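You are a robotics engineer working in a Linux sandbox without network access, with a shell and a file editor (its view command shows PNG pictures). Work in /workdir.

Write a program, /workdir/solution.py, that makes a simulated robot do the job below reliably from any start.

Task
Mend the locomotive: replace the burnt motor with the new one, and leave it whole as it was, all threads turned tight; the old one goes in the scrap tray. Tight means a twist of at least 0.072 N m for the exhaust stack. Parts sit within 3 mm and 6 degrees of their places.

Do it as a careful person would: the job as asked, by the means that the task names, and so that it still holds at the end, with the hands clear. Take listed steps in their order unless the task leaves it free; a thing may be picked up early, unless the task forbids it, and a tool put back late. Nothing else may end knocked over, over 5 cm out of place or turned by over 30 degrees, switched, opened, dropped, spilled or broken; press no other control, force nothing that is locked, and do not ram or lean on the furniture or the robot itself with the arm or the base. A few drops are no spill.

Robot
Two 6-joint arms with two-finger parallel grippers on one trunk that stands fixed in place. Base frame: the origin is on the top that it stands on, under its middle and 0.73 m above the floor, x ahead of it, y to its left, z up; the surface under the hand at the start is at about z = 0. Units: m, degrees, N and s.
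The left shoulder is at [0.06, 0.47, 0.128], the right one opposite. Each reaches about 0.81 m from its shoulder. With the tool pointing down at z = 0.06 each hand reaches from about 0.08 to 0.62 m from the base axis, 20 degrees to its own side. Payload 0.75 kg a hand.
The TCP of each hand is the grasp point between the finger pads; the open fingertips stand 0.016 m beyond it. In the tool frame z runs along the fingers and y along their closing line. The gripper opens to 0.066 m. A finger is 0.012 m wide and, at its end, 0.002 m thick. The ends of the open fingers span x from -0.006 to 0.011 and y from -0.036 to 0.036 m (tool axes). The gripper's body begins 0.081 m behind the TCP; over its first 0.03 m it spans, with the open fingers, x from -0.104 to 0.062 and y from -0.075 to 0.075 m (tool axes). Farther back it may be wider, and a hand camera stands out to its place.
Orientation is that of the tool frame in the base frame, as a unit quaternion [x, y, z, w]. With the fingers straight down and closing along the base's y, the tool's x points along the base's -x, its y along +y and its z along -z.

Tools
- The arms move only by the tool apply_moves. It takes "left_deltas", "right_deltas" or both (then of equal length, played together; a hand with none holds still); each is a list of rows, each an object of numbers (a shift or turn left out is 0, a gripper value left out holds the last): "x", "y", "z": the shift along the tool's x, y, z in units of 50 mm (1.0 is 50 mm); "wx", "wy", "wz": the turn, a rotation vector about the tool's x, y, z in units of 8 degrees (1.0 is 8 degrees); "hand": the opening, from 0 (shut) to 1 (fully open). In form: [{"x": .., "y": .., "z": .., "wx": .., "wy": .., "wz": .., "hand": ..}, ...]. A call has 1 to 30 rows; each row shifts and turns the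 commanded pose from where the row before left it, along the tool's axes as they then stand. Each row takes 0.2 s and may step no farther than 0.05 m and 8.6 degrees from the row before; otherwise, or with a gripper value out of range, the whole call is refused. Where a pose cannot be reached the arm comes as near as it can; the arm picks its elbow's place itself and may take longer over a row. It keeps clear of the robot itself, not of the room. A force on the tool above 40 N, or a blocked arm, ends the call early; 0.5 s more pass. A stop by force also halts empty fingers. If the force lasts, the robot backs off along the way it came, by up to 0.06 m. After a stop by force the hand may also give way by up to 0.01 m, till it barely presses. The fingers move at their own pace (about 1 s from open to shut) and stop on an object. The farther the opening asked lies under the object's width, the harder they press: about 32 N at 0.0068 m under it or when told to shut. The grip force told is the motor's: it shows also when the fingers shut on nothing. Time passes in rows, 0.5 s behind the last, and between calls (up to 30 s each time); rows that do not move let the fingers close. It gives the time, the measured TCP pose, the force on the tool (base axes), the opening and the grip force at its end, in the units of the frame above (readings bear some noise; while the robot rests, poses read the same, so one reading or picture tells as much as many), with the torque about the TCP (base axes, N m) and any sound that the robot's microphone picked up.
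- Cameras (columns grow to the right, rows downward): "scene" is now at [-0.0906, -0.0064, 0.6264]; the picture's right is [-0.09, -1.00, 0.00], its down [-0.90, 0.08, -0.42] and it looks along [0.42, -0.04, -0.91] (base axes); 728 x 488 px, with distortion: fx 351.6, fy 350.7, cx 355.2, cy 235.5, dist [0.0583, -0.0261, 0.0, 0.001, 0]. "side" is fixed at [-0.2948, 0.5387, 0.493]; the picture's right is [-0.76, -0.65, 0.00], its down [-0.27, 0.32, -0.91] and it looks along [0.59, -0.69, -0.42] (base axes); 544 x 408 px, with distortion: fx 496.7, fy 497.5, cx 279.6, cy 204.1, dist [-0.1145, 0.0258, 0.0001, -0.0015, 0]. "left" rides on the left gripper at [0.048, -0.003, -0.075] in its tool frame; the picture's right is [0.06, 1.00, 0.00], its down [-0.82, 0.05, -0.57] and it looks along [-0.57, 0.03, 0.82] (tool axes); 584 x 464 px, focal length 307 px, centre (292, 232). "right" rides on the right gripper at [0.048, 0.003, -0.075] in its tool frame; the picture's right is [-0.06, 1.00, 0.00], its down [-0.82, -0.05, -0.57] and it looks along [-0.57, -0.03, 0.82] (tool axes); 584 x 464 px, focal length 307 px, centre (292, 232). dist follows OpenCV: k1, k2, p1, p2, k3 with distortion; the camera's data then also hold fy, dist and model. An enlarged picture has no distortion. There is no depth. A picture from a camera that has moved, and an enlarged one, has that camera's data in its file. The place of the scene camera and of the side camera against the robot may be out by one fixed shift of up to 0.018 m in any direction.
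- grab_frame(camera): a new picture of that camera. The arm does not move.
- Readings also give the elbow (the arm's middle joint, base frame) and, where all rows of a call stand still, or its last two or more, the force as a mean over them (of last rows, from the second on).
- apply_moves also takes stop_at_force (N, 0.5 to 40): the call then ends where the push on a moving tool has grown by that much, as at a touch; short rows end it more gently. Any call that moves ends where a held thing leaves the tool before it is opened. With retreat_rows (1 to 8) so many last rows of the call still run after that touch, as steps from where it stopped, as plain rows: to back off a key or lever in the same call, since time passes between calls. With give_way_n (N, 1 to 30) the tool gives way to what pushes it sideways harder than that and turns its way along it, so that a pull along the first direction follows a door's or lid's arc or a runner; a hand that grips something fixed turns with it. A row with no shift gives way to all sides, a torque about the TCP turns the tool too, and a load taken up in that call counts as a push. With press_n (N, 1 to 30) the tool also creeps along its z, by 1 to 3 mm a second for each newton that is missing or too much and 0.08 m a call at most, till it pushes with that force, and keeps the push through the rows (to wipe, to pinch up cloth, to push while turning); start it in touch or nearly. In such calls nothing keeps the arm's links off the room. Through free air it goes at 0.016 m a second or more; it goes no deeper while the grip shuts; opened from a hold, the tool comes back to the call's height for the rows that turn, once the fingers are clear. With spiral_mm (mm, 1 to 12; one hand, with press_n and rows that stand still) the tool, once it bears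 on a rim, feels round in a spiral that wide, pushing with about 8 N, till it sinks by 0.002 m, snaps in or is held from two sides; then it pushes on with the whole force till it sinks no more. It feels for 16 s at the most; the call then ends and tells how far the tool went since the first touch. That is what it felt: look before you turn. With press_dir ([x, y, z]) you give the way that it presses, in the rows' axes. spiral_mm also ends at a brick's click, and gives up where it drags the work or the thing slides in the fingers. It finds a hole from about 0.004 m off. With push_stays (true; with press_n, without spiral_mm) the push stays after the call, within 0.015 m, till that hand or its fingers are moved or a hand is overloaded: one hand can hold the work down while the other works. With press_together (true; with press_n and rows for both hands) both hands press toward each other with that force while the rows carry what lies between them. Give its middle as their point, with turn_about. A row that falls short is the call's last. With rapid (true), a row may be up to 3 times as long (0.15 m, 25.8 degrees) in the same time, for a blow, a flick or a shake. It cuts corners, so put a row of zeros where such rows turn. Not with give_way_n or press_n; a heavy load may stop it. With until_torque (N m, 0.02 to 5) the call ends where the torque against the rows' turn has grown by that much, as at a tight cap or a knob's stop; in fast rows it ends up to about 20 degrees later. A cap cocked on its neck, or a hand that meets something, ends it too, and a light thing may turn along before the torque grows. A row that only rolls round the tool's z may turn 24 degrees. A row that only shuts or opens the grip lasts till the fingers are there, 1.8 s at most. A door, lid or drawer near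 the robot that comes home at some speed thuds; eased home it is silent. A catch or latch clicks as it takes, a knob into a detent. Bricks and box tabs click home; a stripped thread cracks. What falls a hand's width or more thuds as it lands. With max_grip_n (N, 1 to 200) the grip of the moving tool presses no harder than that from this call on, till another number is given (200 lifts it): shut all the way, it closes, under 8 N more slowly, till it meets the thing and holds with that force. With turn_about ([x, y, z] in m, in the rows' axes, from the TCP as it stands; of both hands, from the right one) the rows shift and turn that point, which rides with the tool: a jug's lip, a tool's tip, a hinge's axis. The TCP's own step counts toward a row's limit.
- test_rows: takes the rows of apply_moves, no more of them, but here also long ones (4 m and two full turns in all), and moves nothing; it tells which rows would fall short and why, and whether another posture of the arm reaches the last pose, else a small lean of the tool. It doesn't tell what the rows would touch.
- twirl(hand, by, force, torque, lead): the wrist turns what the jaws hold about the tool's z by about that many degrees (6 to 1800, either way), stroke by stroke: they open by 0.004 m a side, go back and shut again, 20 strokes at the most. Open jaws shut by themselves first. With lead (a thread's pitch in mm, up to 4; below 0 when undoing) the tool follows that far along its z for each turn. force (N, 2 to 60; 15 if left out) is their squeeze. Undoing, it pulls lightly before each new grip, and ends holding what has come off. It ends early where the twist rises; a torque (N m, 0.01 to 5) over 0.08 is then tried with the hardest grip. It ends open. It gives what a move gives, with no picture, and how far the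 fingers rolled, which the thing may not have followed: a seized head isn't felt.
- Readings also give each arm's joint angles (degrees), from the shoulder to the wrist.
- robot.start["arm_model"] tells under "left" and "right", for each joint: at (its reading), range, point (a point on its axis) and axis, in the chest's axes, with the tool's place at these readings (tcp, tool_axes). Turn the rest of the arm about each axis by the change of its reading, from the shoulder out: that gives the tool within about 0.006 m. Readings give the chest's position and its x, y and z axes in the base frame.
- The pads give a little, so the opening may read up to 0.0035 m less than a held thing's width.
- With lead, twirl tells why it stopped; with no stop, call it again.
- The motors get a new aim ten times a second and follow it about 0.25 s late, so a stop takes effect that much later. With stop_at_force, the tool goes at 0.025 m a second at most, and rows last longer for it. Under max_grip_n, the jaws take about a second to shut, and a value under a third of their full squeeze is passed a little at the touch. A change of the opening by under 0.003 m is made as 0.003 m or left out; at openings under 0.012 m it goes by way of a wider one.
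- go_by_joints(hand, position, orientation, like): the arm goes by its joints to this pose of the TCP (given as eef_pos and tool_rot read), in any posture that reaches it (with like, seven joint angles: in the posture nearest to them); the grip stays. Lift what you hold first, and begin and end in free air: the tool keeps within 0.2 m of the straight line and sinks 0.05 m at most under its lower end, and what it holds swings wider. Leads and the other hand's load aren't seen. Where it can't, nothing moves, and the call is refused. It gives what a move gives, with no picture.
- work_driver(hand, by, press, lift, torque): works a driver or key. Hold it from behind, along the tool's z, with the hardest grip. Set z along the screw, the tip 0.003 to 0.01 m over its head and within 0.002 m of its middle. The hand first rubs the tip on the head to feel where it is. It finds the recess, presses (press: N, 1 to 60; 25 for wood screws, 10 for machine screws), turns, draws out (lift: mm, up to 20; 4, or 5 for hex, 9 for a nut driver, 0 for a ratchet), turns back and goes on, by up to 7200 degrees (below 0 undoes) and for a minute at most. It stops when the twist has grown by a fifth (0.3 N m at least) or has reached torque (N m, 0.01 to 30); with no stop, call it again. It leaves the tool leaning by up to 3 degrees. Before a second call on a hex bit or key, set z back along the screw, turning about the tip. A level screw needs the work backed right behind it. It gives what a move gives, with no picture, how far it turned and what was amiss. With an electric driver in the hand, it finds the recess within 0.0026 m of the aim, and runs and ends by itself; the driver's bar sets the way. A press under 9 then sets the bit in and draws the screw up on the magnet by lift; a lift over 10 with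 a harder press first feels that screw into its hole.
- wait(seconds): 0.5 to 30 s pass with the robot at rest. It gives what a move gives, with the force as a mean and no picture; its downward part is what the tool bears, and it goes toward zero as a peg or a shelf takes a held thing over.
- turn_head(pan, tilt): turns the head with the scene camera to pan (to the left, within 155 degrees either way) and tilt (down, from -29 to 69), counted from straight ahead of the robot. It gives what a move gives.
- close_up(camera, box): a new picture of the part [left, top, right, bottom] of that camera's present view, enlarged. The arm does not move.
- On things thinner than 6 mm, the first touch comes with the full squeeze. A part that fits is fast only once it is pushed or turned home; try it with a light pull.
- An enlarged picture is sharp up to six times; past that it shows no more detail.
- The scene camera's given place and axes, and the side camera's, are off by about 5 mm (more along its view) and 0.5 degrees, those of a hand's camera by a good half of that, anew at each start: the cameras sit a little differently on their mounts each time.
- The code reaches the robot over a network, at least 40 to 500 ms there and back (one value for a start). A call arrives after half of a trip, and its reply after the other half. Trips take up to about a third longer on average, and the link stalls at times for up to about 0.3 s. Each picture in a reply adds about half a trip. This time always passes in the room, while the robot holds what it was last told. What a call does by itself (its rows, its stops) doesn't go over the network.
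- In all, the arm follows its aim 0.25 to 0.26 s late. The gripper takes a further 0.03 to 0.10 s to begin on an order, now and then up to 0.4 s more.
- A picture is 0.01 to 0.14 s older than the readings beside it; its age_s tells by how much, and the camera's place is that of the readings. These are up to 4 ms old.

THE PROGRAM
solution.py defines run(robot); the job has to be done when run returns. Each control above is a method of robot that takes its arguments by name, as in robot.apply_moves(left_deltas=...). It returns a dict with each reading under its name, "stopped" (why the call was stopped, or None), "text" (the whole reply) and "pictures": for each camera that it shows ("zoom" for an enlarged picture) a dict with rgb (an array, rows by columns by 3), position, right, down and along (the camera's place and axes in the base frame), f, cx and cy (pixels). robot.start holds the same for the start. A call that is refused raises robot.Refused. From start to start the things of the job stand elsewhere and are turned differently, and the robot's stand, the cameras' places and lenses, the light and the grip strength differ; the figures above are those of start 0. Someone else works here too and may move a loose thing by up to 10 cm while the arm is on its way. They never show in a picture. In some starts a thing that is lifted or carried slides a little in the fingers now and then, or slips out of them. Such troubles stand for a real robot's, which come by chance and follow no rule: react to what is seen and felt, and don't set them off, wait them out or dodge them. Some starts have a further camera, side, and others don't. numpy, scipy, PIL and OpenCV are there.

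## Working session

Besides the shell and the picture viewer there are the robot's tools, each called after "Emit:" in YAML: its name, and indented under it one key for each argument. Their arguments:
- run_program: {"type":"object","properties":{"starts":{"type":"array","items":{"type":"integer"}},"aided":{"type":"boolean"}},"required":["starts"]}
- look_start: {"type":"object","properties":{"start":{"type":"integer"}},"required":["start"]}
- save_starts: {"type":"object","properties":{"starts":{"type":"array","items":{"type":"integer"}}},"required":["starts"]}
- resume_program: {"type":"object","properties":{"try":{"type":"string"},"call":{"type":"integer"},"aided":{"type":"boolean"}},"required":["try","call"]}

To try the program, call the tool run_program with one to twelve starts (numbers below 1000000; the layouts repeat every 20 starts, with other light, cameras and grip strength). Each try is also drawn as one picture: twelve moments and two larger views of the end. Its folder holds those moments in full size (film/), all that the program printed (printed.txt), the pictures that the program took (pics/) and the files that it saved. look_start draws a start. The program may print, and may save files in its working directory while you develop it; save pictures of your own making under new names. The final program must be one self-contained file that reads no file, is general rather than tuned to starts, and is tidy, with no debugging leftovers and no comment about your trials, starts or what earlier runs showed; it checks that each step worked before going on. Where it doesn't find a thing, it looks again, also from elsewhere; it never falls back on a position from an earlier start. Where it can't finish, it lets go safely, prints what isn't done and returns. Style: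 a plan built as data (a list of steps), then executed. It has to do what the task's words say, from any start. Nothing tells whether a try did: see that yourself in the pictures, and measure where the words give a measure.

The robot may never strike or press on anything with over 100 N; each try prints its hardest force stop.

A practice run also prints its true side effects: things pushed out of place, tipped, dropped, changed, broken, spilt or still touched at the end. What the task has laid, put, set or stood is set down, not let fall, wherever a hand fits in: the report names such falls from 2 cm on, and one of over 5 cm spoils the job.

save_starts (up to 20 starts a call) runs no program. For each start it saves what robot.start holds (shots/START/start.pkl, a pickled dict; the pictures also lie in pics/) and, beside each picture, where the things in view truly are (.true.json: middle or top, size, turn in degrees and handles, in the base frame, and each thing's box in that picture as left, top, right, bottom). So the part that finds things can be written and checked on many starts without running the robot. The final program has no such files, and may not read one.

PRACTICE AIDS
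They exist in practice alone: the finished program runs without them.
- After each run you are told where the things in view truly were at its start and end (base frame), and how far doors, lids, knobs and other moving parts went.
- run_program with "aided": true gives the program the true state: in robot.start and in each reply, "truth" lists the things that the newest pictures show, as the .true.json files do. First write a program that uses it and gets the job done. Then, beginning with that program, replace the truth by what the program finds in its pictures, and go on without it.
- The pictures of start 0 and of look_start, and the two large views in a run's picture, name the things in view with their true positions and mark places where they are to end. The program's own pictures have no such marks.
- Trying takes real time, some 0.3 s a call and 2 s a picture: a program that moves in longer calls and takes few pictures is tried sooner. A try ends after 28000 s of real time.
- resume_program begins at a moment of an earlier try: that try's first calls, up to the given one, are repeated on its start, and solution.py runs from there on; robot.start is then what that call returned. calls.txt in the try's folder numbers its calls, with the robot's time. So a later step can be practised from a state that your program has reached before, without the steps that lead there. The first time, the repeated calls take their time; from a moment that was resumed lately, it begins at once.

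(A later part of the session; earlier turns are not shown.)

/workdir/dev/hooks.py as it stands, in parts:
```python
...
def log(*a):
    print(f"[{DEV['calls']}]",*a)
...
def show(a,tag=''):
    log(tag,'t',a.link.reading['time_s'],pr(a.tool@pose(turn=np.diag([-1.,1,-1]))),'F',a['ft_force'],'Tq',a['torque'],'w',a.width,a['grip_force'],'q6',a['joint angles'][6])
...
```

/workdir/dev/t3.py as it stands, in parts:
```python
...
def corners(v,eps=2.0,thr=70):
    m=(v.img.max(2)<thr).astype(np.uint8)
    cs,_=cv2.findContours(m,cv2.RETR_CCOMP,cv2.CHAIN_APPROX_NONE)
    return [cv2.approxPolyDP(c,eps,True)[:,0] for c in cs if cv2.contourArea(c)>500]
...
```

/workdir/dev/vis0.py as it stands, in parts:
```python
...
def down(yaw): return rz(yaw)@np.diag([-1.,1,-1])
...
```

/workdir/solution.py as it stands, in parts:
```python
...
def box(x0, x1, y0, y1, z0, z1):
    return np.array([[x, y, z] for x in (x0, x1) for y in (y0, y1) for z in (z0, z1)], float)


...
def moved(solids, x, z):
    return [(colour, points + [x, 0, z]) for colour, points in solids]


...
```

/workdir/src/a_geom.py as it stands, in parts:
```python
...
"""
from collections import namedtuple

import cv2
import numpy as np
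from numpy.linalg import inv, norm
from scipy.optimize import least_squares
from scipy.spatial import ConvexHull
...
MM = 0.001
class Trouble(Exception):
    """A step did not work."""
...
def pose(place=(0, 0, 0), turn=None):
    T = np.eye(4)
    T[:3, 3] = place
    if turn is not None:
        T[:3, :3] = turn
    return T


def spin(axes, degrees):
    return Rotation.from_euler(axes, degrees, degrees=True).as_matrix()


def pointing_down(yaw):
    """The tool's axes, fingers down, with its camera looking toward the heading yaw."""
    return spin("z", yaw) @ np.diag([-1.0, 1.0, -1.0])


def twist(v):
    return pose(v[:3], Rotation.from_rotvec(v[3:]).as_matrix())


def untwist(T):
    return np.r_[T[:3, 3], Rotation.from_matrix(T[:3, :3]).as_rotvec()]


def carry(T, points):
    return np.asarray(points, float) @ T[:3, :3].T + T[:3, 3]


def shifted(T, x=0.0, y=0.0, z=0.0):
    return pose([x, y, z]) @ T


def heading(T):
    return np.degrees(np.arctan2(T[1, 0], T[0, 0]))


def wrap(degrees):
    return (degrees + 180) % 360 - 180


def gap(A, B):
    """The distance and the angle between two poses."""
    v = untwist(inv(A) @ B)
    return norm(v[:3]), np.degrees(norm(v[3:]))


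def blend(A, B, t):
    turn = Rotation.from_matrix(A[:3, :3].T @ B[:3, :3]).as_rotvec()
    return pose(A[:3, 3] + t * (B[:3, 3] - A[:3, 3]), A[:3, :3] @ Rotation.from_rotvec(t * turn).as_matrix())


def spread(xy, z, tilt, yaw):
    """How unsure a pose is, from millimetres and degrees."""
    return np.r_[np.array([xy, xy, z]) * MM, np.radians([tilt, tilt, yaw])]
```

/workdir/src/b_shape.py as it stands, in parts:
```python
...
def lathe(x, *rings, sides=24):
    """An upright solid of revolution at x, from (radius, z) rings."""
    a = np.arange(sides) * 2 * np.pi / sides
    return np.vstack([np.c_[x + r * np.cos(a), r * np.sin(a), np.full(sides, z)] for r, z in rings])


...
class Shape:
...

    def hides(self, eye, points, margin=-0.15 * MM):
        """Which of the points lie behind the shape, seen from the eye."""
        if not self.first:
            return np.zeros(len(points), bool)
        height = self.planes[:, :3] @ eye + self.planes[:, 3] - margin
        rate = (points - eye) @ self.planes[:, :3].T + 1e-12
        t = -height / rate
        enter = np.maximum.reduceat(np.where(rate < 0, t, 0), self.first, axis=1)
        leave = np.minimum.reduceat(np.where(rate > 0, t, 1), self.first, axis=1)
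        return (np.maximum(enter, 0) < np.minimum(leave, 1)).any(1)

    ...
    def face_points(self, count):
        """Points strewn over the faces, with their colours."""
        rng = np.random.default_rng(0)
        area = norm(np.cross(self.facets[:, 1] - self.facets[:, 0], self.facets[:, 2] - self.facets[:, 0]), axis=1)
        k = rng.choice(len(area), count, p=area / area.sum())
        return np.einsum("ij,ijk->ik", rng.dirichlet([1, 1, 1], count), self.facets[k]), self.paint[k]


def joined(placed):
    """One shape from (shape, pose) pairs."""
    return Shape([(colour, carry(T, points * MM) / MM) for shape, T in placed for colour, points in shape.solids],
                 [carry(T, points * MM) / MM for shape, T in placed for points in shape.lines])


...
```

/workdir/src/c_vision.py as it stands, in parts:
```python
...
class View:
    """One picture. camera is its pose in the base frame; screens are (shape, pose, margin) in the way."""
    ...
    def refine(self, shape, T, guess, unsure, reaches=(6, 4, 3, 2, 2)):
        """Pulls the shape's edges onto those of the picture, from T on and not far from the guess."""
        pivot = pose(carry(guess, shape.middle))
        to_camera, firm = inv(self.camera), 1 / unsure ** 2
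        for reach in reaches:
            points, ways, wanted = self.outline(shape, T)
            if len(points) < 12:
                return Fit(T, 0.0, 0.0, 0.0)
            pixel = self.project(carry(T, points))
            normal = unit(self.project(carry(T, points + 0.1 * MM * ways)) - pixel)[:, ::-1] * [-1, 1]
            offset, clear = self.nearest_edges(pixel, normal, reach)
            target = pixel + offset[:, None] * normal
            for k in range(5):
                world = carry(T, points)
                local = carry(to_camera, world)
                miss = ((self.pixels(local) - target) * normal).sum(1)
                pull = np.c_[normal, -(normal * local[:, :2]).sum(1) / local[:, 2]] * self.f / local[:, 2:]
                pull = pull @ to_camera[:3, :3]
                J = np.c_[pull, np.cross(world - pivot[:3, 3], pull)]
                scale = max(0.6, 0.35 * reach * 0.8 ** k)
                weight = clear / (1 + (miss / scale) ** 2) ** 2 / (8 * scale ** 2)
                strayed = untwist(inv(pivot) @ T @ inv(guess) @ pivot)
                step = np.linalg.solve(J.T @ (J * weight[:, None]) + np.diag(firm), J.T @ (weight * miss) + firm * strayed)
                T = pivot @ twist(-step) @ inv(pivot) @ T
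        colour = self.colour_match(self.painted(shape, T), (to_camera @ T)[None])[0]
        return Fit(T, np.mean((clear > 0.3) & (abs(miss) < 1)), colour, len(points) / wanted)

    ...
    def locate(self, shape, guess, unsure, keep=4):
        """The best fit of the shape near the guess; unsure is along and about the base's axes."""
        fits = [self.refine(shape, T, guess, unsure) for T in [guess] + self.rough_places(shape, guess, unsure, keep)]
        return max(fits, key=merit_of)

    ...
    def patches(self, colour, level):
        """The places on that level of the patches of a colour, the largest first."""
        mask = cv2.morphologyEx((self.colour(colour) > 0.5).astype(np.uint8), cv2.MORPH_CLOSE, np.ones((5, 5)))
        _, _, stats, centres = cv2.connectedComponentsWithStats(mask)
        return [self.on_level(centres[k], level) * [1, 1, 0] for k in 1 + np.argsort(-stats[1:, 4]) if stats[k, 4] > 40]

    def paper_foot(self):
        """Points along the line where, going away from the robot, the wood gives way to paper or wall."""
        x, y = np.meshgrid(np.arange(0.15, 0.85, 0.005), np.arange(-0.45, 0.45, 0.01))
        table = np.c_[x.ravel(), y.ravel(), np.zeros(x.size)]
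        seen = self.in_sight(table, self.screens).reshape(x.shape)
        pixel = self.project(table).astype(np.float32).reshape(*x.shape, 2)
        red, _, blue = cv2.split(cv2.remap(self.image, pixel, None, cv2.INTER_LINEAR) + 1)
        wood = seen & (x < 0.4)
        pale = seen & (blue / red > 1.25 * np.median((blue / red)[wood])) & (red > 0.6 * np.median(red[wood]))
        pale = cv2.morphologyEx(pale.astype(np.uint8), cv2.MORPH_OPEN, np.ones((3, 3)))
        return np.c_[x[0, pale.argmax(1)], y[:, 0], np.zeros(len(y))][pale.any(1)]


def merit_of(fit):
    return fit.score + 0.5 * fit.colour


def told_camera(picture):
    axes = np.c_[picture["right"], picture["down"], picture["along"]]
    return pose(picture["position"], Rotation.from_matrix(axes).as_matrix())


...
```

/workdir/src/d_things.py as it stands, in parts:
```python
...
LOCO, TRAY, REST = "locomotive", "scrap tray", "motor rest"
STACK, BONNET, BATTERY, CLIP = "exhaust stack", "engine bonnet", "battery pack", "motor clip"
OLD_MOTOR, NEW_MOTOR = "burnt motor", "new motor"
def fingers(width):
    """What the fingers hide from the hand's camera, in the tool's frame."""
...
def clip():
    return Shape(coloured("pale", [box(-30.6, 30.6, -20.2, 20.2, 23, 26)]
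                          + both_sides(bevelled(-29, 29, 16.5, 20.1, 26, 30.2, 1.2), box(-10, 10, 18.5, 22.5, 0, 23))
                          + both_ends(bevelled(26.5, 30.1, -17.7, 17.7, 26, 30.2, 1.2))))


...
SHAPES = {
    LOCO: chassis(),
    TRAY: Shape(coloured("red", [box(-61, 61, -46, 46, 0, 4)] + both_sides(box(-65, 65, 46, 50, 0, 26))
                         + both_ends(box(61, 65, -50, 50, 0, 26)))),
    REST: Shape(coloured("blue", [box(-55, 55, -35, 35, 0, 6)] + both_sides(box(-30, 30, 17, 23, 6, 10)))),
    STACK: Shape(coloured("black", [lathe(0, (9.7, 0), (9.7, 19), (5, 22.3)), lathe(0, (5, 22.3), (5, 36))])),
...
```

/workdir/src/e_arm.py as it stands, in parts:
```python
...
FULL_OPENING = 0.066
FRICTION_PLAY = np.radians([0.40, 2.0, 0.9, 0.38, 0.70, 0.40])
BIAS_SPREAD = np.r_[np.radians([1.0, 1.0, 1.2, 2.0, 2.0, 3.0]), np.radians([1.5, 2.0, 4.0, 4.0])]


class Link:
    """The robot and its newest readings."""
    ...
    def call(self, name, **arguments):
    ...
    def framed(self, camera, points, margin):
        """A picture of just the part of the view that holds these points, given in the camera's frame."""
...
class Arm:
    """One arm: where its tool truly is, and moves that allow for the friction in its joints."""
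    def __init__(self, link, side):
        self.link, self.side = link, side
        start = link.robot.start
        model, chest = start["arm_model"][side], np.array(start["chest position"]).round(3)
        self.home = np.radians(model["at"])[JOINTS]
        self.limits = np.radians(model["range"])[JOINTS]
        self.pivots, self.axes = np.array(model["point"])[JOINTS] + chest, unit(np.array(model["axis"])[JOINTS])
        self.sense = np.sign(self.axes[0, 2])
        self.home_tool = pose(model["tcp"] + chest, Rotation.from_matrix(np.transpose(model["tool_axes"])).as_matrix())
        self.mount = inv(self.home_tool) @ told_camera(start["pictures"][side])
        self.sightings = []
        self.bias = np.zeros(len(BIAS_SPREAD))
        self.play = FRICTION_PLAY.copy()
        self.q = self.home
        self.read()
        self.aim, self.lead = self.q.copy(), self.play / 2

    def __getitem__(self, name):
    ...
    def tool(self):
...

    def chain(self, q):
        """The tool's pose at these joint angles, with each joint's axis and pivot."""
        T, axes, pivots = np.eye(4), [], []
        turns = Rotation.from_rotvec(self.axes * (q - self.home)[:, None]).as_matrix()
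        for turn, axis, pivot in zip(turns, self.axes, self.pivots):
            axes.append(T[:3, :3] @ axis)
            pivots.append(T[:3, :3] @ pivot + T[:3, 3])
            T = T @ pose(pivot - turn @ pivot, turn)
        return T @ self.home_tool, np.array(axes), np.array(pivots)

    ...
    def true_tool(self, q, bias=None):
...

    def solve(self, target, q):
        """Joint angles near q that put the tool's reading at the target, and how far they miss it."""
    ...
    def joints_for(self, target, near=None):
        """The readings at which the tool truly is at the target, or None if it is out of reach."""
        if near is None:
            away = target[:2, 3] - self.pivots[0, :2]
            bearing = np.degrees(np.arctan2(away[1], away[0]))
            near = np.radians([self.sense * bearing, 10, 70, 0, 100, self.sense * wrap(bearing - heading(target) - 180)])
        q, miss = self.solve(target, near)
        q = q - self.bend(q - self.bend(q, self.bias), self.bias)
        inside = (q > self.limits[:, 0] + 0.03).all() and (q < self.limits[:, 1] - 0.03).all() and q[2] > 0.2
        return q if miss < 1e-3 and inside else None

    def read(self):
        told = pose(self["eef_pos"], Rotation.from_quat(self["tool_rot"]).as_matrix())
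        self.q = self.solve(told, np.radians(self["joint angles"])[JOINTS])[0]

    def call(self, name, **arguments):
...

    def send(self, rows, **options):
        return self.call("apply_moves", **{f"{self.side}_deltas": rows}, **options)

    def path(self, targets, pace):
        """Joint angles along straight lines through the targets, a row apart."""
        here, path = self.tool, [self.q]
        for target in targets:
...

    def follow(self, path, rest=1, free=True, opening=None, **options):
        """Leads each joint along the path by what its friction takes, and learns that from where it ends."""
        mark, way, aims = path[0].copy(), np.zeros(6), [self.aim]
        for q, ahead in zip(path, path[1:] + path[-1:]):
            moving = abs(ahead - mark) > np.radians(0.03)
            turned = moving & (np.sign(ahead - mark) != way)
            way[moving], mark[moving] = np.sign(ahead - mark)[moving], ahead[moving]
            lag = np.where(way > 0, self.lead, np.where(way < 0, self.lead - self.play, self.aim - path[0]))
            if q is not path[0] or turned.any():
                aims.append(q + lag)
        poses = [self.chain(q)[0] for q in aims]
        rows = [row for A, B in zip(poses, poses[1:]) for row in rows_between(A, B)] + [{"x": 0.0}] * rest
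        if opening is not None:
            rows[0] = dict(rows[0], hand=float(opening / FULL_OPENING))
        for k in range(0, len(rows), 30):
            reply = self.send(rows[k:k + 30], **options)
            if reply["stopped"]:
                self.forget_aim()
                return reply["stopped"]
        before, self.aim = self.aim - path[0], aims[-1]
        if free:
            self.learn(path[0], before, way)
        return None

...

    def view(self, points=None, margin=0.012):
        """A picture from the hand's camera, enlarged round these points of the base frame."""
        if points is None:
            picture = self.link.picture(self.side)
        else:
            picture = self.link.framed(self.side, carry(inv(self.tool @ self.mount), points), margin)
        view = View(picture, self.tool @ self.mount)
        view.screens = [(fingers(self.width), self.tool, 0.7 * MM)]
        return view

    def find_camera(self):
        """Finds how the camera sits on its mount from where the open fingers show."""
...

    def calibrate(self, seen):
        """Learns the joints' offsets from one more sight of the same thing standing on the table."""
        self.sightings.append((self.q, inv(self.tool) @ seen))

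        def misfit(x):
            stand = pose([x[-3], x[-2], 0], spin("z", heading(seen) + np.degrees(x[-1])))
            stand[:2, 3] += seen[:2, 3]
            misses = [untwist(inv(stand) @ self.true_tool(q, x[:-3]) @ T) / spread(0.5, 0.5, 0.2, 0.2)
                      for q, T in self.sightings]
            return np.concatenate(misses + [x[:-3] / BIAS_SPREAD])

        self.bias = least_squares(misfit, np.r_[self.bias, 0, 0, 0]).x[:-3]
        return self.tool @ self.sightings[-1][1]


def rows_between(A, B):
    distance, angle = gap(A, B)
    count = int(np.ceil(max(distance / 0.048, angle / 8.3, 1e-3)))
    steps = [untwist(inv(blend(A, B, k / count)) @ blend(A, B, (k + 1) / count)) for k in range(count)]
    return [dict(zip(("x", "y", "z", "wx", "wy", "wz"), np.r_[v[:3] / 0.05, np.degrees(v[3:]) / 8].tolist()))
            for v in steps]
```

```bash
cd /workdir; python3 - <<'E'
s=open('src/c_vision.py').read()
s=s.replace('''        pivot = pose(carry(guess, shape.middle))
        to_camera, firm''','''        pivot = guess @ pose(shape.middle)
        to_camera, firm''')
s=s.replace('''                pull = pull @ to_camera[:3, :3]
                J = np.c_[pull, np.cross(world - pivot[:3, 3], pull)]
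''','''                pull = pull @ to_camera[:3, :3] @ pivot[:3, :3]
                J = np.c_[pull, np.cross(carry(inv(pivot), world), pull)]
''')
s=s.replace('''        pivot = pose(carry(guess, shape.middle))
        before, after''','''        pivot = guess @ pose(shape.middle)
        before, after''')
s=s.replace("unsure is along and about the base's axes","unsure is along and about the shape's axes")
s=s.replace('''        return np.c_[x[0, pale.argmax(1)], y[:, 0], np.zeros(len(y))][pale.any(1)]
''','''        foot = grey_opening(np.where(pale.any(1), x[0, pale.argmax(1)], x.max()), 15)
        return np.c_[foot, y[:, 0], np.zeros(len(y))]
''')
open('src/c_vision.py','w').write(s)
s=open('src/a_geom.py').read()
s=s.replace('''from collections import namedtuple
''','''from collections import namedtuple
from functools import cache
''').replace('''from scipy.optimize''','''from scipy.ndimage import grey_opening
from scipy.optimize''')
s=s.replace('''def wrap(degrees):''','''def lean(T):
    return np.degrees(np.arccos(np.clip(T[2, 2], -1, 1)))


def level(T):
    return pose(T[:3, 3], spin("z", heading(T)))


def wrap(degrees):''')
open('src/a_geom.py','w').write(s)

s=open('src/e_arm.py').read()
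s=s.replace('''FRICTION_PLAY = np.radians([0.40, 2.0, 0.9, 0.38, 0.70, 0.40])
BIAS_SPREAD = np.r_[np.radians([1.0, 1.0, 1.2, 2.0, 2.0, 3.0]), np.radians([1.5, 2.0, 4.0, 4.0])]
''','''FRICTION_PLAY = np.radians([0.2, 1.1, 0.35, 0.22, 0.3, 0.22])
BIAS_SPREAD = np.radians([1.0, 1.0, 1.2, 2.0, 2.0, 3.0, 1.5, 2.0, 4.0, 4.0])
MOUNT_SPREAD = np.r_[np.array([0.6, 0.15, 0.3]) * MM, np.radians([0.4, 0.4, 0.4])]
FINGERTIPS = pose([0, 0, 0.016])
STILL = {"x": 0.0}
''')
s=s.replace('''        self.sightings = []
        self.bias = np.zeros(len(BIAS_SPREAD))
        self.play = FRICTION_PLAY.copy()
        self.q = self.home
        self.read()
        self.aim, self.lead = self.q.copy(), self.play / 2
''','''        self.bias, self.calibrated = np.zeros(len(BIAS_SPREAD)), False
        self.lag = np.array([-FRICTION_PLAY, FRICTION_PLAY])
        self.q = self.home
        self.read()
        self.aim = self.q
''')
s=s.replace('''    def chain(self, q):''','''    def bearing(self, T):
        """The heading from the shoulder to a pose."""
        away = T[:2, 3] - self.pivots[0, :2]
        return np.degrees(np.arctan2(away[1], away[0]))

    def chain(self, q):''')
s=s.replace('''            away = target[:2, 3] - self.pivots[0, :2]
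            bearing = np.degrees(np.arctan2(away[1], away[0]))
''','''            bearing = self.bearing(target)
''')
a=s.index('    def follow(self'); b=s.index('    def view(self')
s=s[:a]+'''    def aim_at(self, aims, rest=0, opening=None, **options):
        """Sends the motors' aim through these joint angles. Tells why the call was stopped, if it was."""
        poses = [self.chain(q)[0] for q in [self.aim, *aims]]
        rows = [row for A, B in zip(poses, poses[1:]) for row in rows_between(A, B)] + [STILL] * rest
        if opening is not None:
            rows[0] = dict(rows[0], hand=float(opening / FULL_OPENING))
        self.aim = aims[-1]
        for k in range(0, len(rows), 30):
            stopped = self.send(rows[k:k + 30], **options)
            if stopped:
                return stopped
        return None

    def follow(self, path, opening=None, learn=True):
        """Leads each joint along the path by what its friction takes, and learns that from where it ends."""
        mark, way, aims = path[0].copy(), np.zeros(6), []
        for q, ahead in zip(path, path[1:] + path[-1:]):
            moving = abs(ahead - mark) > np.radians(0.02)
            turned = moving & (np.sign(ahead - mark) != way)
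            way[moving], mark[moving] = np.sign(ahead - mark)[moving], ahead[moving]
            if q is not path[0] or turned.any():
                aims.append(q + np.select([way < 0, way > 0], self.lag, self.lag.mean(0)))
        stopped = self.aim_at(aims + aims[-1:] * 2 + [path[-1] + self.lag.mean(0)], opening=opening)
        if stopped:
            raise Trouble(f"the {self.side} hand was stopped: {stopped}")
        if learn:
            short = np.clip(path[-1] - self.q, -FRICTION_PLAY, FRICTION_PLAY) * (way != 0)
            self.lag += short * np.where([way < 0, way > 0], 0.7, 0.35)
            play = np.clip((self.lag[1] - self.lag[0]) / 2, 0.4 * FRICTION_PLAY, 2 * FRICTION_PLAY)
            self.lag = self.lag.mean(0) + [-play, play]

    def relax(self):
        """Puts each joint's aim midway in its play, where it neither pushes nor creeps."""
        self.aim_at([self.q + self.lag.mean(0)])

    def go(self, *targets, pace=0.03, opening=None, learn=True):
        self.follow(self.path(targets, pace), opening, learn)

    def settle(self, target, within, depth=0.0):
        """Creeps till the point at that depth along the fingers is within that distance of its place."""
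        point = np.array([0, 0, depth])
        for _ in range(10):
            miss, angle = carry(target, point) - carry(self.tool, point), gap(self.tool, target)[1]
            if norm(miss) < within and angle < 0.9:
                return
            if angle < 0.9 and norm(miss) < 4 * MM:
                T, axes, pivots = self.chain(self.q)
                turns = np.linalg.solve(np.cross(axes, carry(T, point) - pivots)[:3].T, miss)
                self.follow([self.q, self.q + np.r_[turns, 0, 0, 0]])
            else:
                self.go(target, pace=0.003)
        if gap(self.tool, target)[0] > within + 1.5 * MM:
            raise Trouble(f"the {self.side} hand does not get to its place")

    def nodded(self, q, drop):
        """The joint angles at which the shoulder alone has lowered the tool by about so much."""
        return q + np.eye(6)[1] * drop / norm(self.chain(q)[0][:2, 3] - self.pivots[1, :2])

    def lower(self, most):
        """Lowers the tool by the shoulder alone till it is held up; tells whether it was."""
        floor = self.tool[2, 3] - most
        self.aim_at([self.q + np.where(np.arange(6) == 1, self.lag[1], self.lag.mean(0))])
        slow = 0
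        while self.tool[2, 3] > floor:
            height = self.tool[2, 3]
            if self.aim_at([self.nodded(self.aim, 2 * MM)]):
                return True
            slow = slow + 1 if height - self.tool[2, 3] < 1.0 * MM else 0
            if slow == 2:
                return True
        return False

    def roll(self, to, step=20.0, **options):
        """Rolls the wrist to that many degrees, counted clockwise from above."""
        end = np.r_[self.aim[:5], np.radians(to) * self.sense]
        count = int(np.ceil(np.degrees(abs(end[5] - self.aim[5])) / step + 1e-6))
        rows = [{"wz": float(np.degrees(end[5] - self.aim[5]) * self.sense / count / 8)}] * count
        self.aim = end
        return self.send(rows, **options)

    def open(self, opening):
        self.send([{"hand": float(opening / FULL_OPENING)}])

    def shut(self, force):
        if self.send([{"hand": 0.0}, STILL], max_grip_n=force):
            self.send([{"hand": 0.0}, STILL], max_grip_n=force)

'''+s[b:]
s=s.replace('''    def send(self, rows, **options):
        return self.call("apply_moves", **{f"{self.side}_deltas": rows}, **options)
''','''    def send(self, rows, **options):
        stopped = self.call("apply_moves", **{f"{self.side}_deltas": rows}, **options)["stopped"]
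        if stopped:
            self.aim = self.q
        return stopped
''')
a=s.index('    def calibrate(self'); b=s.index('def rows_between')
s=s[:a]+'''    def calibrate(self, sightings, mount):
        """Learns the joints' offsets and the camera's seat from (joints, pose seen) of one thing on the table."""
        seen = self.true_tool(sightings[-1][0]) @ self.mount @ sightings[-1][1]

        def parts(x):
            stand = pose(np.r_[seen[:2, 3] + x[16:18], 0], spin("z", heading(seen) + np.degrees(x[18])))
            return x[:10], FINGERTIPS @ twist(x[10:16]) @ inv(FINGERTIPS) @ mount, stand

        def misfit(x):
            bias, camera, stand = parts(x)
            misses = [untwist(inv(stand) @ self.true_tool(q, bias) @ camera @ T) / spread(0.5, 0.5, 0.25, 0.2)
                      for q, T in sightings]
            return np.concatenate(misses + [x[:10] / BIAS_SPREAD, x[10:16] / MOUNT_SPREAD])

        found = least_squares(misfit, np.r_[self.bias, np.zeros(9)], loss="soft_l1", f_scale=2.0, x_scale=0.01)
        self.bias, self.mount, stand = parts(found.x)
        return stand, np.sqrt(np.mean(found.fun ** 2))


'''+s[b:]
open('src/e_arm.py','w').write(s)

s=open('src/d_things.py').read()
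s+='''Part = namedtuple("Part", "seat grip width opening squeeze entry")


def part(seat, grip, width, opening, squeeze, entry):
    """Where a part sits in the locomotive, how it is held, and how far over its seat it meets its guides."""
    return Part(pose(np.array(seat) * MM), pose(np.array(grip) * MM, pointing_down(180)),
                width * MM, opening * MM, squeeze, entry * MM)


PARTS = {
    STACK: part(seat=(68, 0, 92), grip=(0, 0, 21), width=19.4, opening=36, squeeze=30, entry=6),
    BONNET: part(seat=(26, 0, 38), grip=(-2, 0, 44), width=56, opening=66, squeeze=22, entry=9),
    BATTERY: part(seat=(22, 0, 64), grip=(-3, 0, 22), width=32, opening=48, squeeze=20, entry=4.2),
    CLIP: part(seat=(22, 0, 38), grip=(-3, 0, 32), width=45, opening=60, squeeze=22, entry=8),
    OLD_MOTOR: part(seat=(22, 0, 38), grip=(-3, 0, 25.5), width=28, opening=40, squeeze=22, entry=6.4),
    NEW_MOTOR: part(seat=(22, 0, 38), grip=(-3, 0, 25.5), width=28, opening=40, squeeze=22, entry=6.4),
}


@cache
def locomotive(fitted):
    """The locomotive with those of its parts that can show."""
    showing = [name for name in fitted if name in (BONNET, STACK) or BONNET not in fitted]
    return joined([(SHAPES[LOCO], np.eye(4))] + [(SHAPES[name], PARTS[name].seat) for name in showing])


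def hand_boxes(opening):
    """The room that the fingers, their carriages and the gripper's body take, in the tool's frame."""
    half = opening / 2 / MM
    return [box(-12, 17, -half - 16, half + 16, -15, 16) * MM, box(-24, 30, -half - 45, half + 45, -81, -15) * MM,
            box(-104, 62, -75, 75, -250, -81) * MM]


POLE = lathe(0, (50, 10), *[(30, z) for z in range(40, 450, 40)], sides=10) * MM


'''
open('src/d_things.py','w').write(s)
E
sed -n '/def path/,/return path/p' src/e_arm.py | head -5
```

```text
    def path(self, targets, pace):
        """Joint angles along straight lines through the targets, a row apart."""
        here, path = self.tool, [self.q]
        for target in targets:
            end = self.joints_for(target)
```

```bash
cd /workdir; cat > src/f_bench.py <<'E'
# ---------------------------------------------------------------------------------- bench

class Bench:
    """Where the things were last seen, and the room between them."""

    def __init__(self):
        self.at = {}
        self.fitted = (OLD_MOTOR, CLIP, BATTERY, BONNET, STACK)
        self.paper = np.zeros((0, 3))

    def shape(self, name):
        return locomotive(self.fitted) if name == LOCO else SHAPES[name]

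    def seat(self, name):
        return self.at[LOCO] @ PARTS[name].seat

    def where(self, name):
        return self.seat(name) if name in self.fitted else self.at[name]

    def take(self, name):
        self.fitted = tuple(other for other in self.fitted if other != name)
        self.at.pop(name, None)

    def put(self, name, T):
        self.take(name)
        self.at[name] = T

    def fit(self, name):
        self.take(name)
        self.fitted += (name,)

    def screens(self, but=None, margin=1.5 * MM):
        return [(self.shape(name), T, margin) for name, T in self.at.items() if name != but]

    def things(self, but=None):
        return np.vstack([carry(T, shape.skin) for shape, T, _ in self.screens(but)] + [np.zeros((1, 3))])

    def obstacles(self, but=None):
        """Points on the things, on the robot's pole and on the leaflet, which leans back from its foot."""
        return np.vstack([self.things(but), POLE] + [self.paper + [0.36 * z, 0, z] for z in np.arange(0, 0.3, 0.03)])

    def highest(self, A, B):
        """The height of the tallest thing near the way from one pose to another."""
        points, way = self.things() - A[:3, 3] * [1, 1, 0], B[:2, 3] - A[:2, 3]
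        along = np.clip(points[:, :2] @ way / (way @ way + 1e-9), 0, 1)
        return points[norm(points[:, :2] - along[:, None] * way, axis=1) < 0.085, 2].max(initial=0)


def clearance(obstacles, T, boxes):
    """How near the obstacles come to the boxes, which are given in the frame T."""
    points = carry(inv(T), obstacles)
    return min(norm(np.maximum(np.maximum(b.min(0) - points, points - b.max(0)), 0), axis=1).min() for b in boxes)


E
cat > src/g_job.py <<'E'
# ------------------------------------------------------------------------------------ job

ROUGH, FAIR, FINE = spread(12, 6, 2, 4), spread(5, 2.5, 0.8, 2), spread(1.5, 1, 0.4, 0.7)
IN_FINGERS = np.r_[np.array([2.5, 0.5, 2.5]) * MM, np.radians([1.0, 4.0, 0.8])]
VANTAGE = {LOCO: (0.03, 0.18), TRAY: (0.04, 0.16), REST: (0.02, 0.14), BONNET: (0.01, 0.13)}
HALF_TURN = pose(turn=spin("z", 180))
REACH = (0.21, 0.56)


def convincing(fit):
    return fit.score > 0.45 and fit.colour > 0.45 and merit_of(fit) > 0.85


class Job:
    def __init__(self, robot):
        self.link, self.bench = Link(robot), Bench()
        self.arms = [Arm(self.link, side) for side in ("right", "left")]
        self.arm, self.held, self.in_hand = self.arms[0], None, None

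    # Moving about

    def load(self):
        return [carry(self.in_hand, SHAPES[self.held].corners)] if self.held else []

    def roomy(self, T, margin=0.012):
        boxes = hand_boxes(self.arm.width if self.held else FULL_OPENING) + self.load()
        return self.arm.joints_for(T) is not None and clearance(self.bench.obstacles(), T, boxes) > margin

    def travel(self, target, opening=None):
        """Up, over whatever stands between, and down."""
        here = self.arm.tool
        hang = max([FINGERTIPS[2, 3]] + [corners[:, 2].max() for corners in self.load()])
        height = self.bench.highest(here, target) + hang + 0.014
        over = [shifted(T, z=height - T[2, 3]) for T in (here, target) if T[2, 3] < height]
        self.arm.go(*over, target, opening=opening)

    def withdraw(self):
        place = self.arm.pivots[0] * [1, 0.85, 0] + [0.22, 0, 0.26]
        target = pose(place, pointing_down(self.arm.bearing(pose(place))))
        if gap(self.arm.tool, target)[0] > 0.03:
            self.travel(target, opening=None if self.held else FULL_OPENING)

    def use(self, arm):
        if arm is not self.arm:
            self.withdraw()
            self.arm = arm
        if not arm.calibrated:
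            self.calibrate()

    def nearer_arm(self, name):
        return min(self.arms, key=lambda arm: norm(self.bench.where(name)[:2, 3] - arm.pivots[0, :2]))

    # Finding things

    def note(self, name, fit):
        """Keeps a convincing fit; a thing that looks the same from both ends keeps its heading."""
        if not convincing(fit):
            return False
        T, before = fit.pose, self.bench.at.get(name)
        if name == STACK:
            T = T @ pose(turn=spin("z", heading(before) - heading(T)))
        elif name in (TRAY, REST, BONNET, BATTERY, CLIP) and before is not None and T[:3, 0] @ before[:3, 0] < 0:
            T = T @ HALF_TURN
        self.bench.at[name] = T
        return True

    def screen(self, view, name):
        """Tells the view what may stand in front of the thing."""
        view.screens = self.bench.screens(but=name) + [(fingers(arm.width), arm.tool, 0.7 * MM) for arm in self.arms]
        if self.held not in (None, name):
            view.screens.append((SHAPES[self.held], self.arm.tool @ self.in_hand, 1.5 * MM))
        return view

    def sight(self, name, unsure, view=None):
        """Looks for a thing about where it was, with the hand's camera."""
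        shape, guess = self.bench.shape(name), self.bench.at[name]
        view = view or self.arm.view(carry(guess, shape.corners), 0.006 + 2.5 * unsure[0])
        guess = level(guess) if lean(guess) < 3 else guess
        return self.note(name, self.screen(view, name).locate(shape, guess, unsure))

    def sweep(self, name, view):
        place = self.bench.at[name][:3, 3] * [1, 1, 0]
        return self.note(name, self.screen(view, name).sweep(self.bench.shape(name), place, 0.11))

    def search(self, name):
        """Looks for a thing round where it was, with the scene camera."""
        self.withdraw()
        camera = told_camera(self.link.picture("scene"))
        picture = self.link.framed("scene", carry(inv(camera), self.bench.at[name][None, :3, 3]), 0.14)
        return self.sweep(name, View(picture))

    def vantage(self, name):
        back, height = VANTAGE.get(name, (0.0, 0.095))
        for turn in (0, 180, 90, -90):
            for side in (-0.1, 0.1) if self.held == BONNET else (0,):
                for extra in (0, 0.04):
                    T = pose(self.bench.at[name][:3, 3] * [1, 1, 0], spin("z", heading(self.bench.at[name]) + turn))
                    T = T @ pose([back + extra, side, height + extra], pointing_down(180))
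                    if self.roomy(T):
                        return T
        raise Trouble(f"the {self.arm.side} hand cannot get over the {name}")

    def find(self, name):
        """Brings the hand over a thing and sees where it is, looking farther afield if it has moved."""
        for _ in range(4):
            before = self.bench.at[name]
            self.travel(self.vantage(name), opening=None if self.held else FULL_OPENING)
            self.check_hold()
            if self.sight(name, ROUGH) or self.sweep(name, self.arm.view()):
                distance, angle = gap(before, self.bench.at[name])
                if distance < 0.02 and angle < 15:
                    return
            elif not self.search(name):
                break
        raise Trouble(f"the {name} was not found")

    def survey(self):
        """Clears the view, and finds the things and the leaflet with the scene camera."""
        for self.arm in self.arms[::-1]:
            self.withdraw()
        for pan in (None, 0, 25, -25):
            if pan is not None:
                self.link.call("turn_head", pan=pan, tilt=60)
            view = View(self.link.picture("scene"))
            for name, colour, height in ((LOCO, "yellow", 0.07), (TRAY, "red", 0.01), (REST, "blue", 0.006)):
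                for place in [p for p in view.patches(colour, height) if 0 < p[0] < 0.65 and abs(p[1]) < 0.55][:3]:
                    if name not in self.bench.at:
                        self.note(name, self.screen(view, name).sweep(self.bench.shape(name), place, 0.04))
            if all(name in self.bench.at for name in (LOCO, TRAY, REST)):
                break
        else:
            raise Trouble("the locomotive, the tray and the motor's rest were not all found")
        view.screens = self.bench.screens(margin=8 * MM)
        self.bench.paper = view.paper_foot()
        for name in (TRAY, REST):
            T = self.bench.at[name]
            if abs(wrap(heading(T) - self.nearer_arm(name).bearing(T))) < 90:
                self.bench.at[name] = T @ HALF_TURN
        self.bench.at[NEW_MOTOR] = self.bench.at[REST]
        self.search(NEW_MOTOR)

    def calibrate(self):
        """Learns how the arm's readings are out, from looks at one thing with the wrist turned this way and that."""
        arm, name = self.arm, LOCO if self.arm is self.arms[0] else REST
        arm.find_camera()
        mount, sightings = arm.mount, []
        self.find(name)
        for roll, back, side, rise in ((0, 0, 0, 0.02), (-70, 0, 0.03, 0), (0, 0.06, 0, 0), (70, 0, -0.03, 0),
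                                       (-70, 0.03, -0.03, 0.02), (70, 0.03, 0.03, 0.02), (0, 0.04, 0.04, 0.04)):
            T = self.bench.at[name]
            T = pose(T[:3, 3] * [1, 1, 0], spin("z", arm.bearing(T))) @ pose([-back, side, VANTAGE[name][1] + rise])
            T = T @ pose(turn=spin("z", roll)) @ pose([-0.02, 0, 0], pointing_down(0))
            if not self.roomy(T):
                continue
            self.travel(T)
            if not self.sight(name, ROUGH):
                sightings = []
                self.find(name)
                continue
            sightings.append((arm.q, inv(arm.tool @ arm.mount) @ self.bench.at[name]))
            self.bench.at[name], misfit = arm.calibrate(sightings, mount)
            if len(sightings) >= 4 and misfit < 1.5:
                arm.calibrated = True
                return
        raise Trouble(f"the {arm.side} arm could not be set true")

    # Handling parts

    def check_hold(self, view=None):
        """Makes sure that the part is still in the fingers; given a view, sees how it sits in them."""
        name = self.held
        if name and self.arm.width < PARTS[name].width - 5 * MM:
            self.lose_hold()
            raise Trouble(f"the {name} slipped out of the fingers")
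        if name and view:
            fit = self.screen(view, name).locate(SHAPES[name], self.arm.tool @ self.in_hand, IN_FINGERS)
            if convincing(fit):
                self.in_hand = inv(self.arm.tool) @ fit.pose

    def lose_hold(self):
        self.bench.put(self.held, self.arm.tool @ self.in_hand)
        self.held = None

    def reach_for(self, name, grip):
        """Brings the open fingers to the part's sides."""
        owner = LOCO if name in self.bench.fitted else name
        self.travel(shifted(self.bench.where(name) @ grip, z=0.035), opening=PARTS[name].opening)
        self.arm.go(shifted(self.bench.where(name) @ grip, z=0.006), pace=0.008)
        if not self.sight(owner, FINE):
            raise Trouble(f"the {owner} is not where it was")
        self.arm.go(self.bench.where(name) @ grip, pace=0.003)
        self.arm.settle(self.bench.where(name) @ grip, 0.7 * MM)

    def grasp(self, name):
        self.arm.shut(PARTS[name].squeeze)
        if abs(self.arm.width + 1 * MM - PARTS[name].width) > 3 * MM:
            self.arm.open(PARTS[name].opening)
            raise Trouble(f"the fingers did not close on the {name}")

    def lift(self, name, grip):
        """Takes up the part that the fingers have closed on."""
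        seen = untwist(inv(grip) @ inv(self.bench.where(name)) @ self.arm.tool)
        self.held, self.in_hand = name, inv(grip @ twist(seen * [1, 0, 1, 0, 1, 0]))
        self.bench.take(name)
        self.arm.go(shifted(self.arm.tool, z=0.012), pace=0.003, learn=False)
        self.arm.go(shifted(self.arm.tool, z=0.018), pace=0.008)
        self.check_hold(self.arm.view())

    def pick(self, name, grip):
        self.reach_for(name, grip)
        self.grasp(name)
        self.lift(name, grip)

    def release(self):
        name = self.held
        self.arm.relax()
        self.lose_hold()
        self.arm.open(PARTS[name].opening)
        self.arm.go(shifted(self.arm.tool, z=0.035), pace=0.008)

    def set_down(self, place):
        name = self.held
        self.travel(shifted(place @ inv(self.in_hand), z=0.008))
        self.check_hold()
        if not self.arm.lower(0.025):
            raise Trouble(f"the {name} met nothing to stand on")
        self.release()

    def free_spot(self, name, takers):
        """A clear place on the table for the held part, which these arms reach too."""
        part, obstacles, here = PARTS[name], self.bench.obstacles(), self.arm.tool
        hands = [(self.arm, inv(self.in_hand))] + [(arm, part.grip) for arm in takers]
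        boxes = hand_boxes(part.opening)
        spots = [pose([x, y, 0], spin("z", yaw)) for x in np.arange(0.02, 0.55, 0.02) for y in np.arange(-0.44, 0.45, 0.02)
                 if all(REACH[0] < norm([x, y] - arm.pivots[0, :2]) < REACH[1] for arm, _ in hands)
                 for yaw in range(0, 360, 30)]
        spots.sort(key=lambda T: np.dot(gap(here, T @ hands[0][1]), [1, 0.0006]))
        best, most = None, 0.008
        for T in spots:
            room = clearance(obstacles, T, [SHAPES[name].corners]) - 0.015
            if room > most:
                room = min([room] + [clearance(obstacles, T @ grip, boxes) for _, grip in hands])
            if room > most:
                high = [shifted(A, z=0.17 - A[2, 3]) for A in (here, T @ hands[0][1])]
                room = min([room] + [clearance(obstacles, blend(*high, t), boxes) for t in (0.5, 0.75, 1)])
            if room > most and all(arm.reaches(T @ grip) for arm, grip in hands):
                best, most = T, room
                if most > 0.022:
                    break
        if best is None:
            raise Trouble(f"there is no room to put the {name} down")
        return best

    def park(self, takers=()):
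        self.set_down(self.free_spot(self.held, takers))

    def fetch(self, name):
        """Takes a part in the working hand; the other hand first brings it within reach if need be."""
        worker, grip = self.arms[0], PARTS[name].grip
        if self.held == name:
            return
        if name not in self.bench.fitted and not worker.reaches(self.bench.at[name] @ grip):
            self.use(self.nearer_arm(name))
            self.find(name)
            T = self.bench.at[name]
            self.pick(name, HALF_TURN @ grip if abs(wrap(heading(T) - self.arm.bearing(T))) < 90 else grip)
            self.park([worker])
        self.use(worker)
        self.find(LOCO if name in self.bench.fitted else name)
        self.pick(name, grip)

    def offer(self, name):
        """Lowers the held part onto its seat by sight, and tells how far over it the part came to rest."""
        arm, entry = self.arm, PARTS[name].entry

        def over_seat(height):
            return self.bench.seat(name) @ pose([0, 0, height]) @ inv(self.in_hand)

        def look():
            view = arm.view()
            self.check_hold(view)
            self.sight(LOCO, FINE, view)

        def hover():
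            return arm.true_tool(arm.nodded(arm.joints_for(over_seat(entry - 1 * MM), arm.q), -4.5 * MM))

        self.find(LOCO)
        if name == BONNET:
            self.travel(over_seat(0.09) @ pose([0.003, 0, 0]))
            arm.settle(over_seat(0.09) @ pose([0.003, 0, 0]), 1.5 * MM)
            arm.go(over_seat(0.047) @ pose([0.003, 0, 0]), pace=0.006)
            look()
            arm.settle(over_seat(0.036), 1 * MM, 0.04)
        else:
            self.travel(over_seat(0.03))
            look()
        arm.go(shifted(hover(), z=0.002), pace=0.005)
        look()
        arm.settle(hover(), 0.5 * MM, self.in_hand[2, 3])
        arm.lower(entry + 0.008)
        return (inv(self.bench.seat(name)) @ arm.tool @ self.in_hand)[2, 3]

    def confirm(self, name):
        """Sees whether the part sits where it belongs in the locomotive."""
        self.bench.fit(name)
        self.find(LOCO)
        self.bench.put(name, self.bench.seat(name))
        if not self.sight(name, spread(2, 2, 3, 3)):
            raise Trouble(f"the {name} does not show at its place")
        distance, angle = gap(self.bench.seat(name), self.bench.at[name])
        if distance > 2 * MM or angle > 4:
            raise Trouble(f"the {name} does not sit right")
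        self.bench.fit(name)

    # The steps

    def unscrew(self, name):
        arm, part = self.arms[0], PARTS[name]
        self.use(arm)
        self.find(LOCO)
        self.reach_for(name, part.grip)
        for stroke in range(7):
            arm.roll(150)
            self.sight(LOCO, FINE)
            seat = self.bench.seat(name)
            grip = pose([0, 0, min(stroke, 6) * 0.8 * MM], spin("z", heading(arm.tool) - heading(seat))) @ part.grip
            arm.settle(seat @ grip, 0.7 * MM)
            self.grasp(name)
            arm.roll(-150)
            if stroke < 6:
                arm.open(part.opening)
        self.bench.put(name, arm.tool @ inv(part.grip))
        self.lift(name, part.grip)
        self.park()

    def lay_aside(self, name):
        self.fetch(name)
        self.park()

    def scrap(self, name):
        self.fetch(name)
        self.find(TRAY)
        self.set_down(level(self.bench.at[TRAY]) @ pose([0.007, 0, 0.004]))
        self.find(name)

    def fit(self, name):
        self.fetch(name)
        rise = self.offer(name)
        log("RISE", name, rise * 1000)
        if name == CLIP:
            self.arm.send([STILL] * 10, press_n=15)
            show(self.arm, "pressed")
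            self.arm.aim = self.arm.q
        self.release()
        self.confirm(name)


PLAN = [
    (Job.survey,),
    (Job.unscrew, STACK),
    (Job.lay_aside, BONNET),
    (Job.lay_aside, BATTERY),
    (Job.lay_aside, CLIP),
    (Job.scrap, OLD_MOTOR),
    (Job.fit, NEW_MOTOR),
    (Job.fit, CLIP),
    (Job.fit, BATTERY),
    (Job.fit, BONNET),
]


def run(robot):
    job = Job(robot)
    for step, *things in PLAN:
        step(job, *things)
E
python3 - <<'E'
s=open('/workdir/src/e_arm.py').read()
s=s.replace('''    def read(self):''','''    def reaches(self, T):
        """Whether the tool can be at this pose and also well over it."""
        joints = [self.joints_for(shifted(T, z=z)) for z in (0, 0.155 - T[2, 3])]
        return all(q is not None and abs(q[5]) < 2.8 and q[2] > 0.4 for q in joints)

    def read(self):''')
open('/workdir/src/e_arm.py','w').write(s)
s=open('/workdir/src/b_shape.py').read()
s=s.replace('''    def hides(self''','''    @cached_property
    def skin(self):
        """Enough points on the shape to keep clear of it by."""
        return np.vstack([self.face_points(int(norm(np.ptp(self.corners, axis=0)) * 1200))[0],
                          self.corners[ConvexHull(self.corners).vertices]])

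    def hides(self''')
open('/workdir/src/b_shape.py','w').write(s)
s=open('/workdir/src/a_geom.py').read()
s=s.replace('import cache','import cache, cached_property')
open('/workdir/src/a_geom.py','w').write(s)
E
```

```text
(no output)
```

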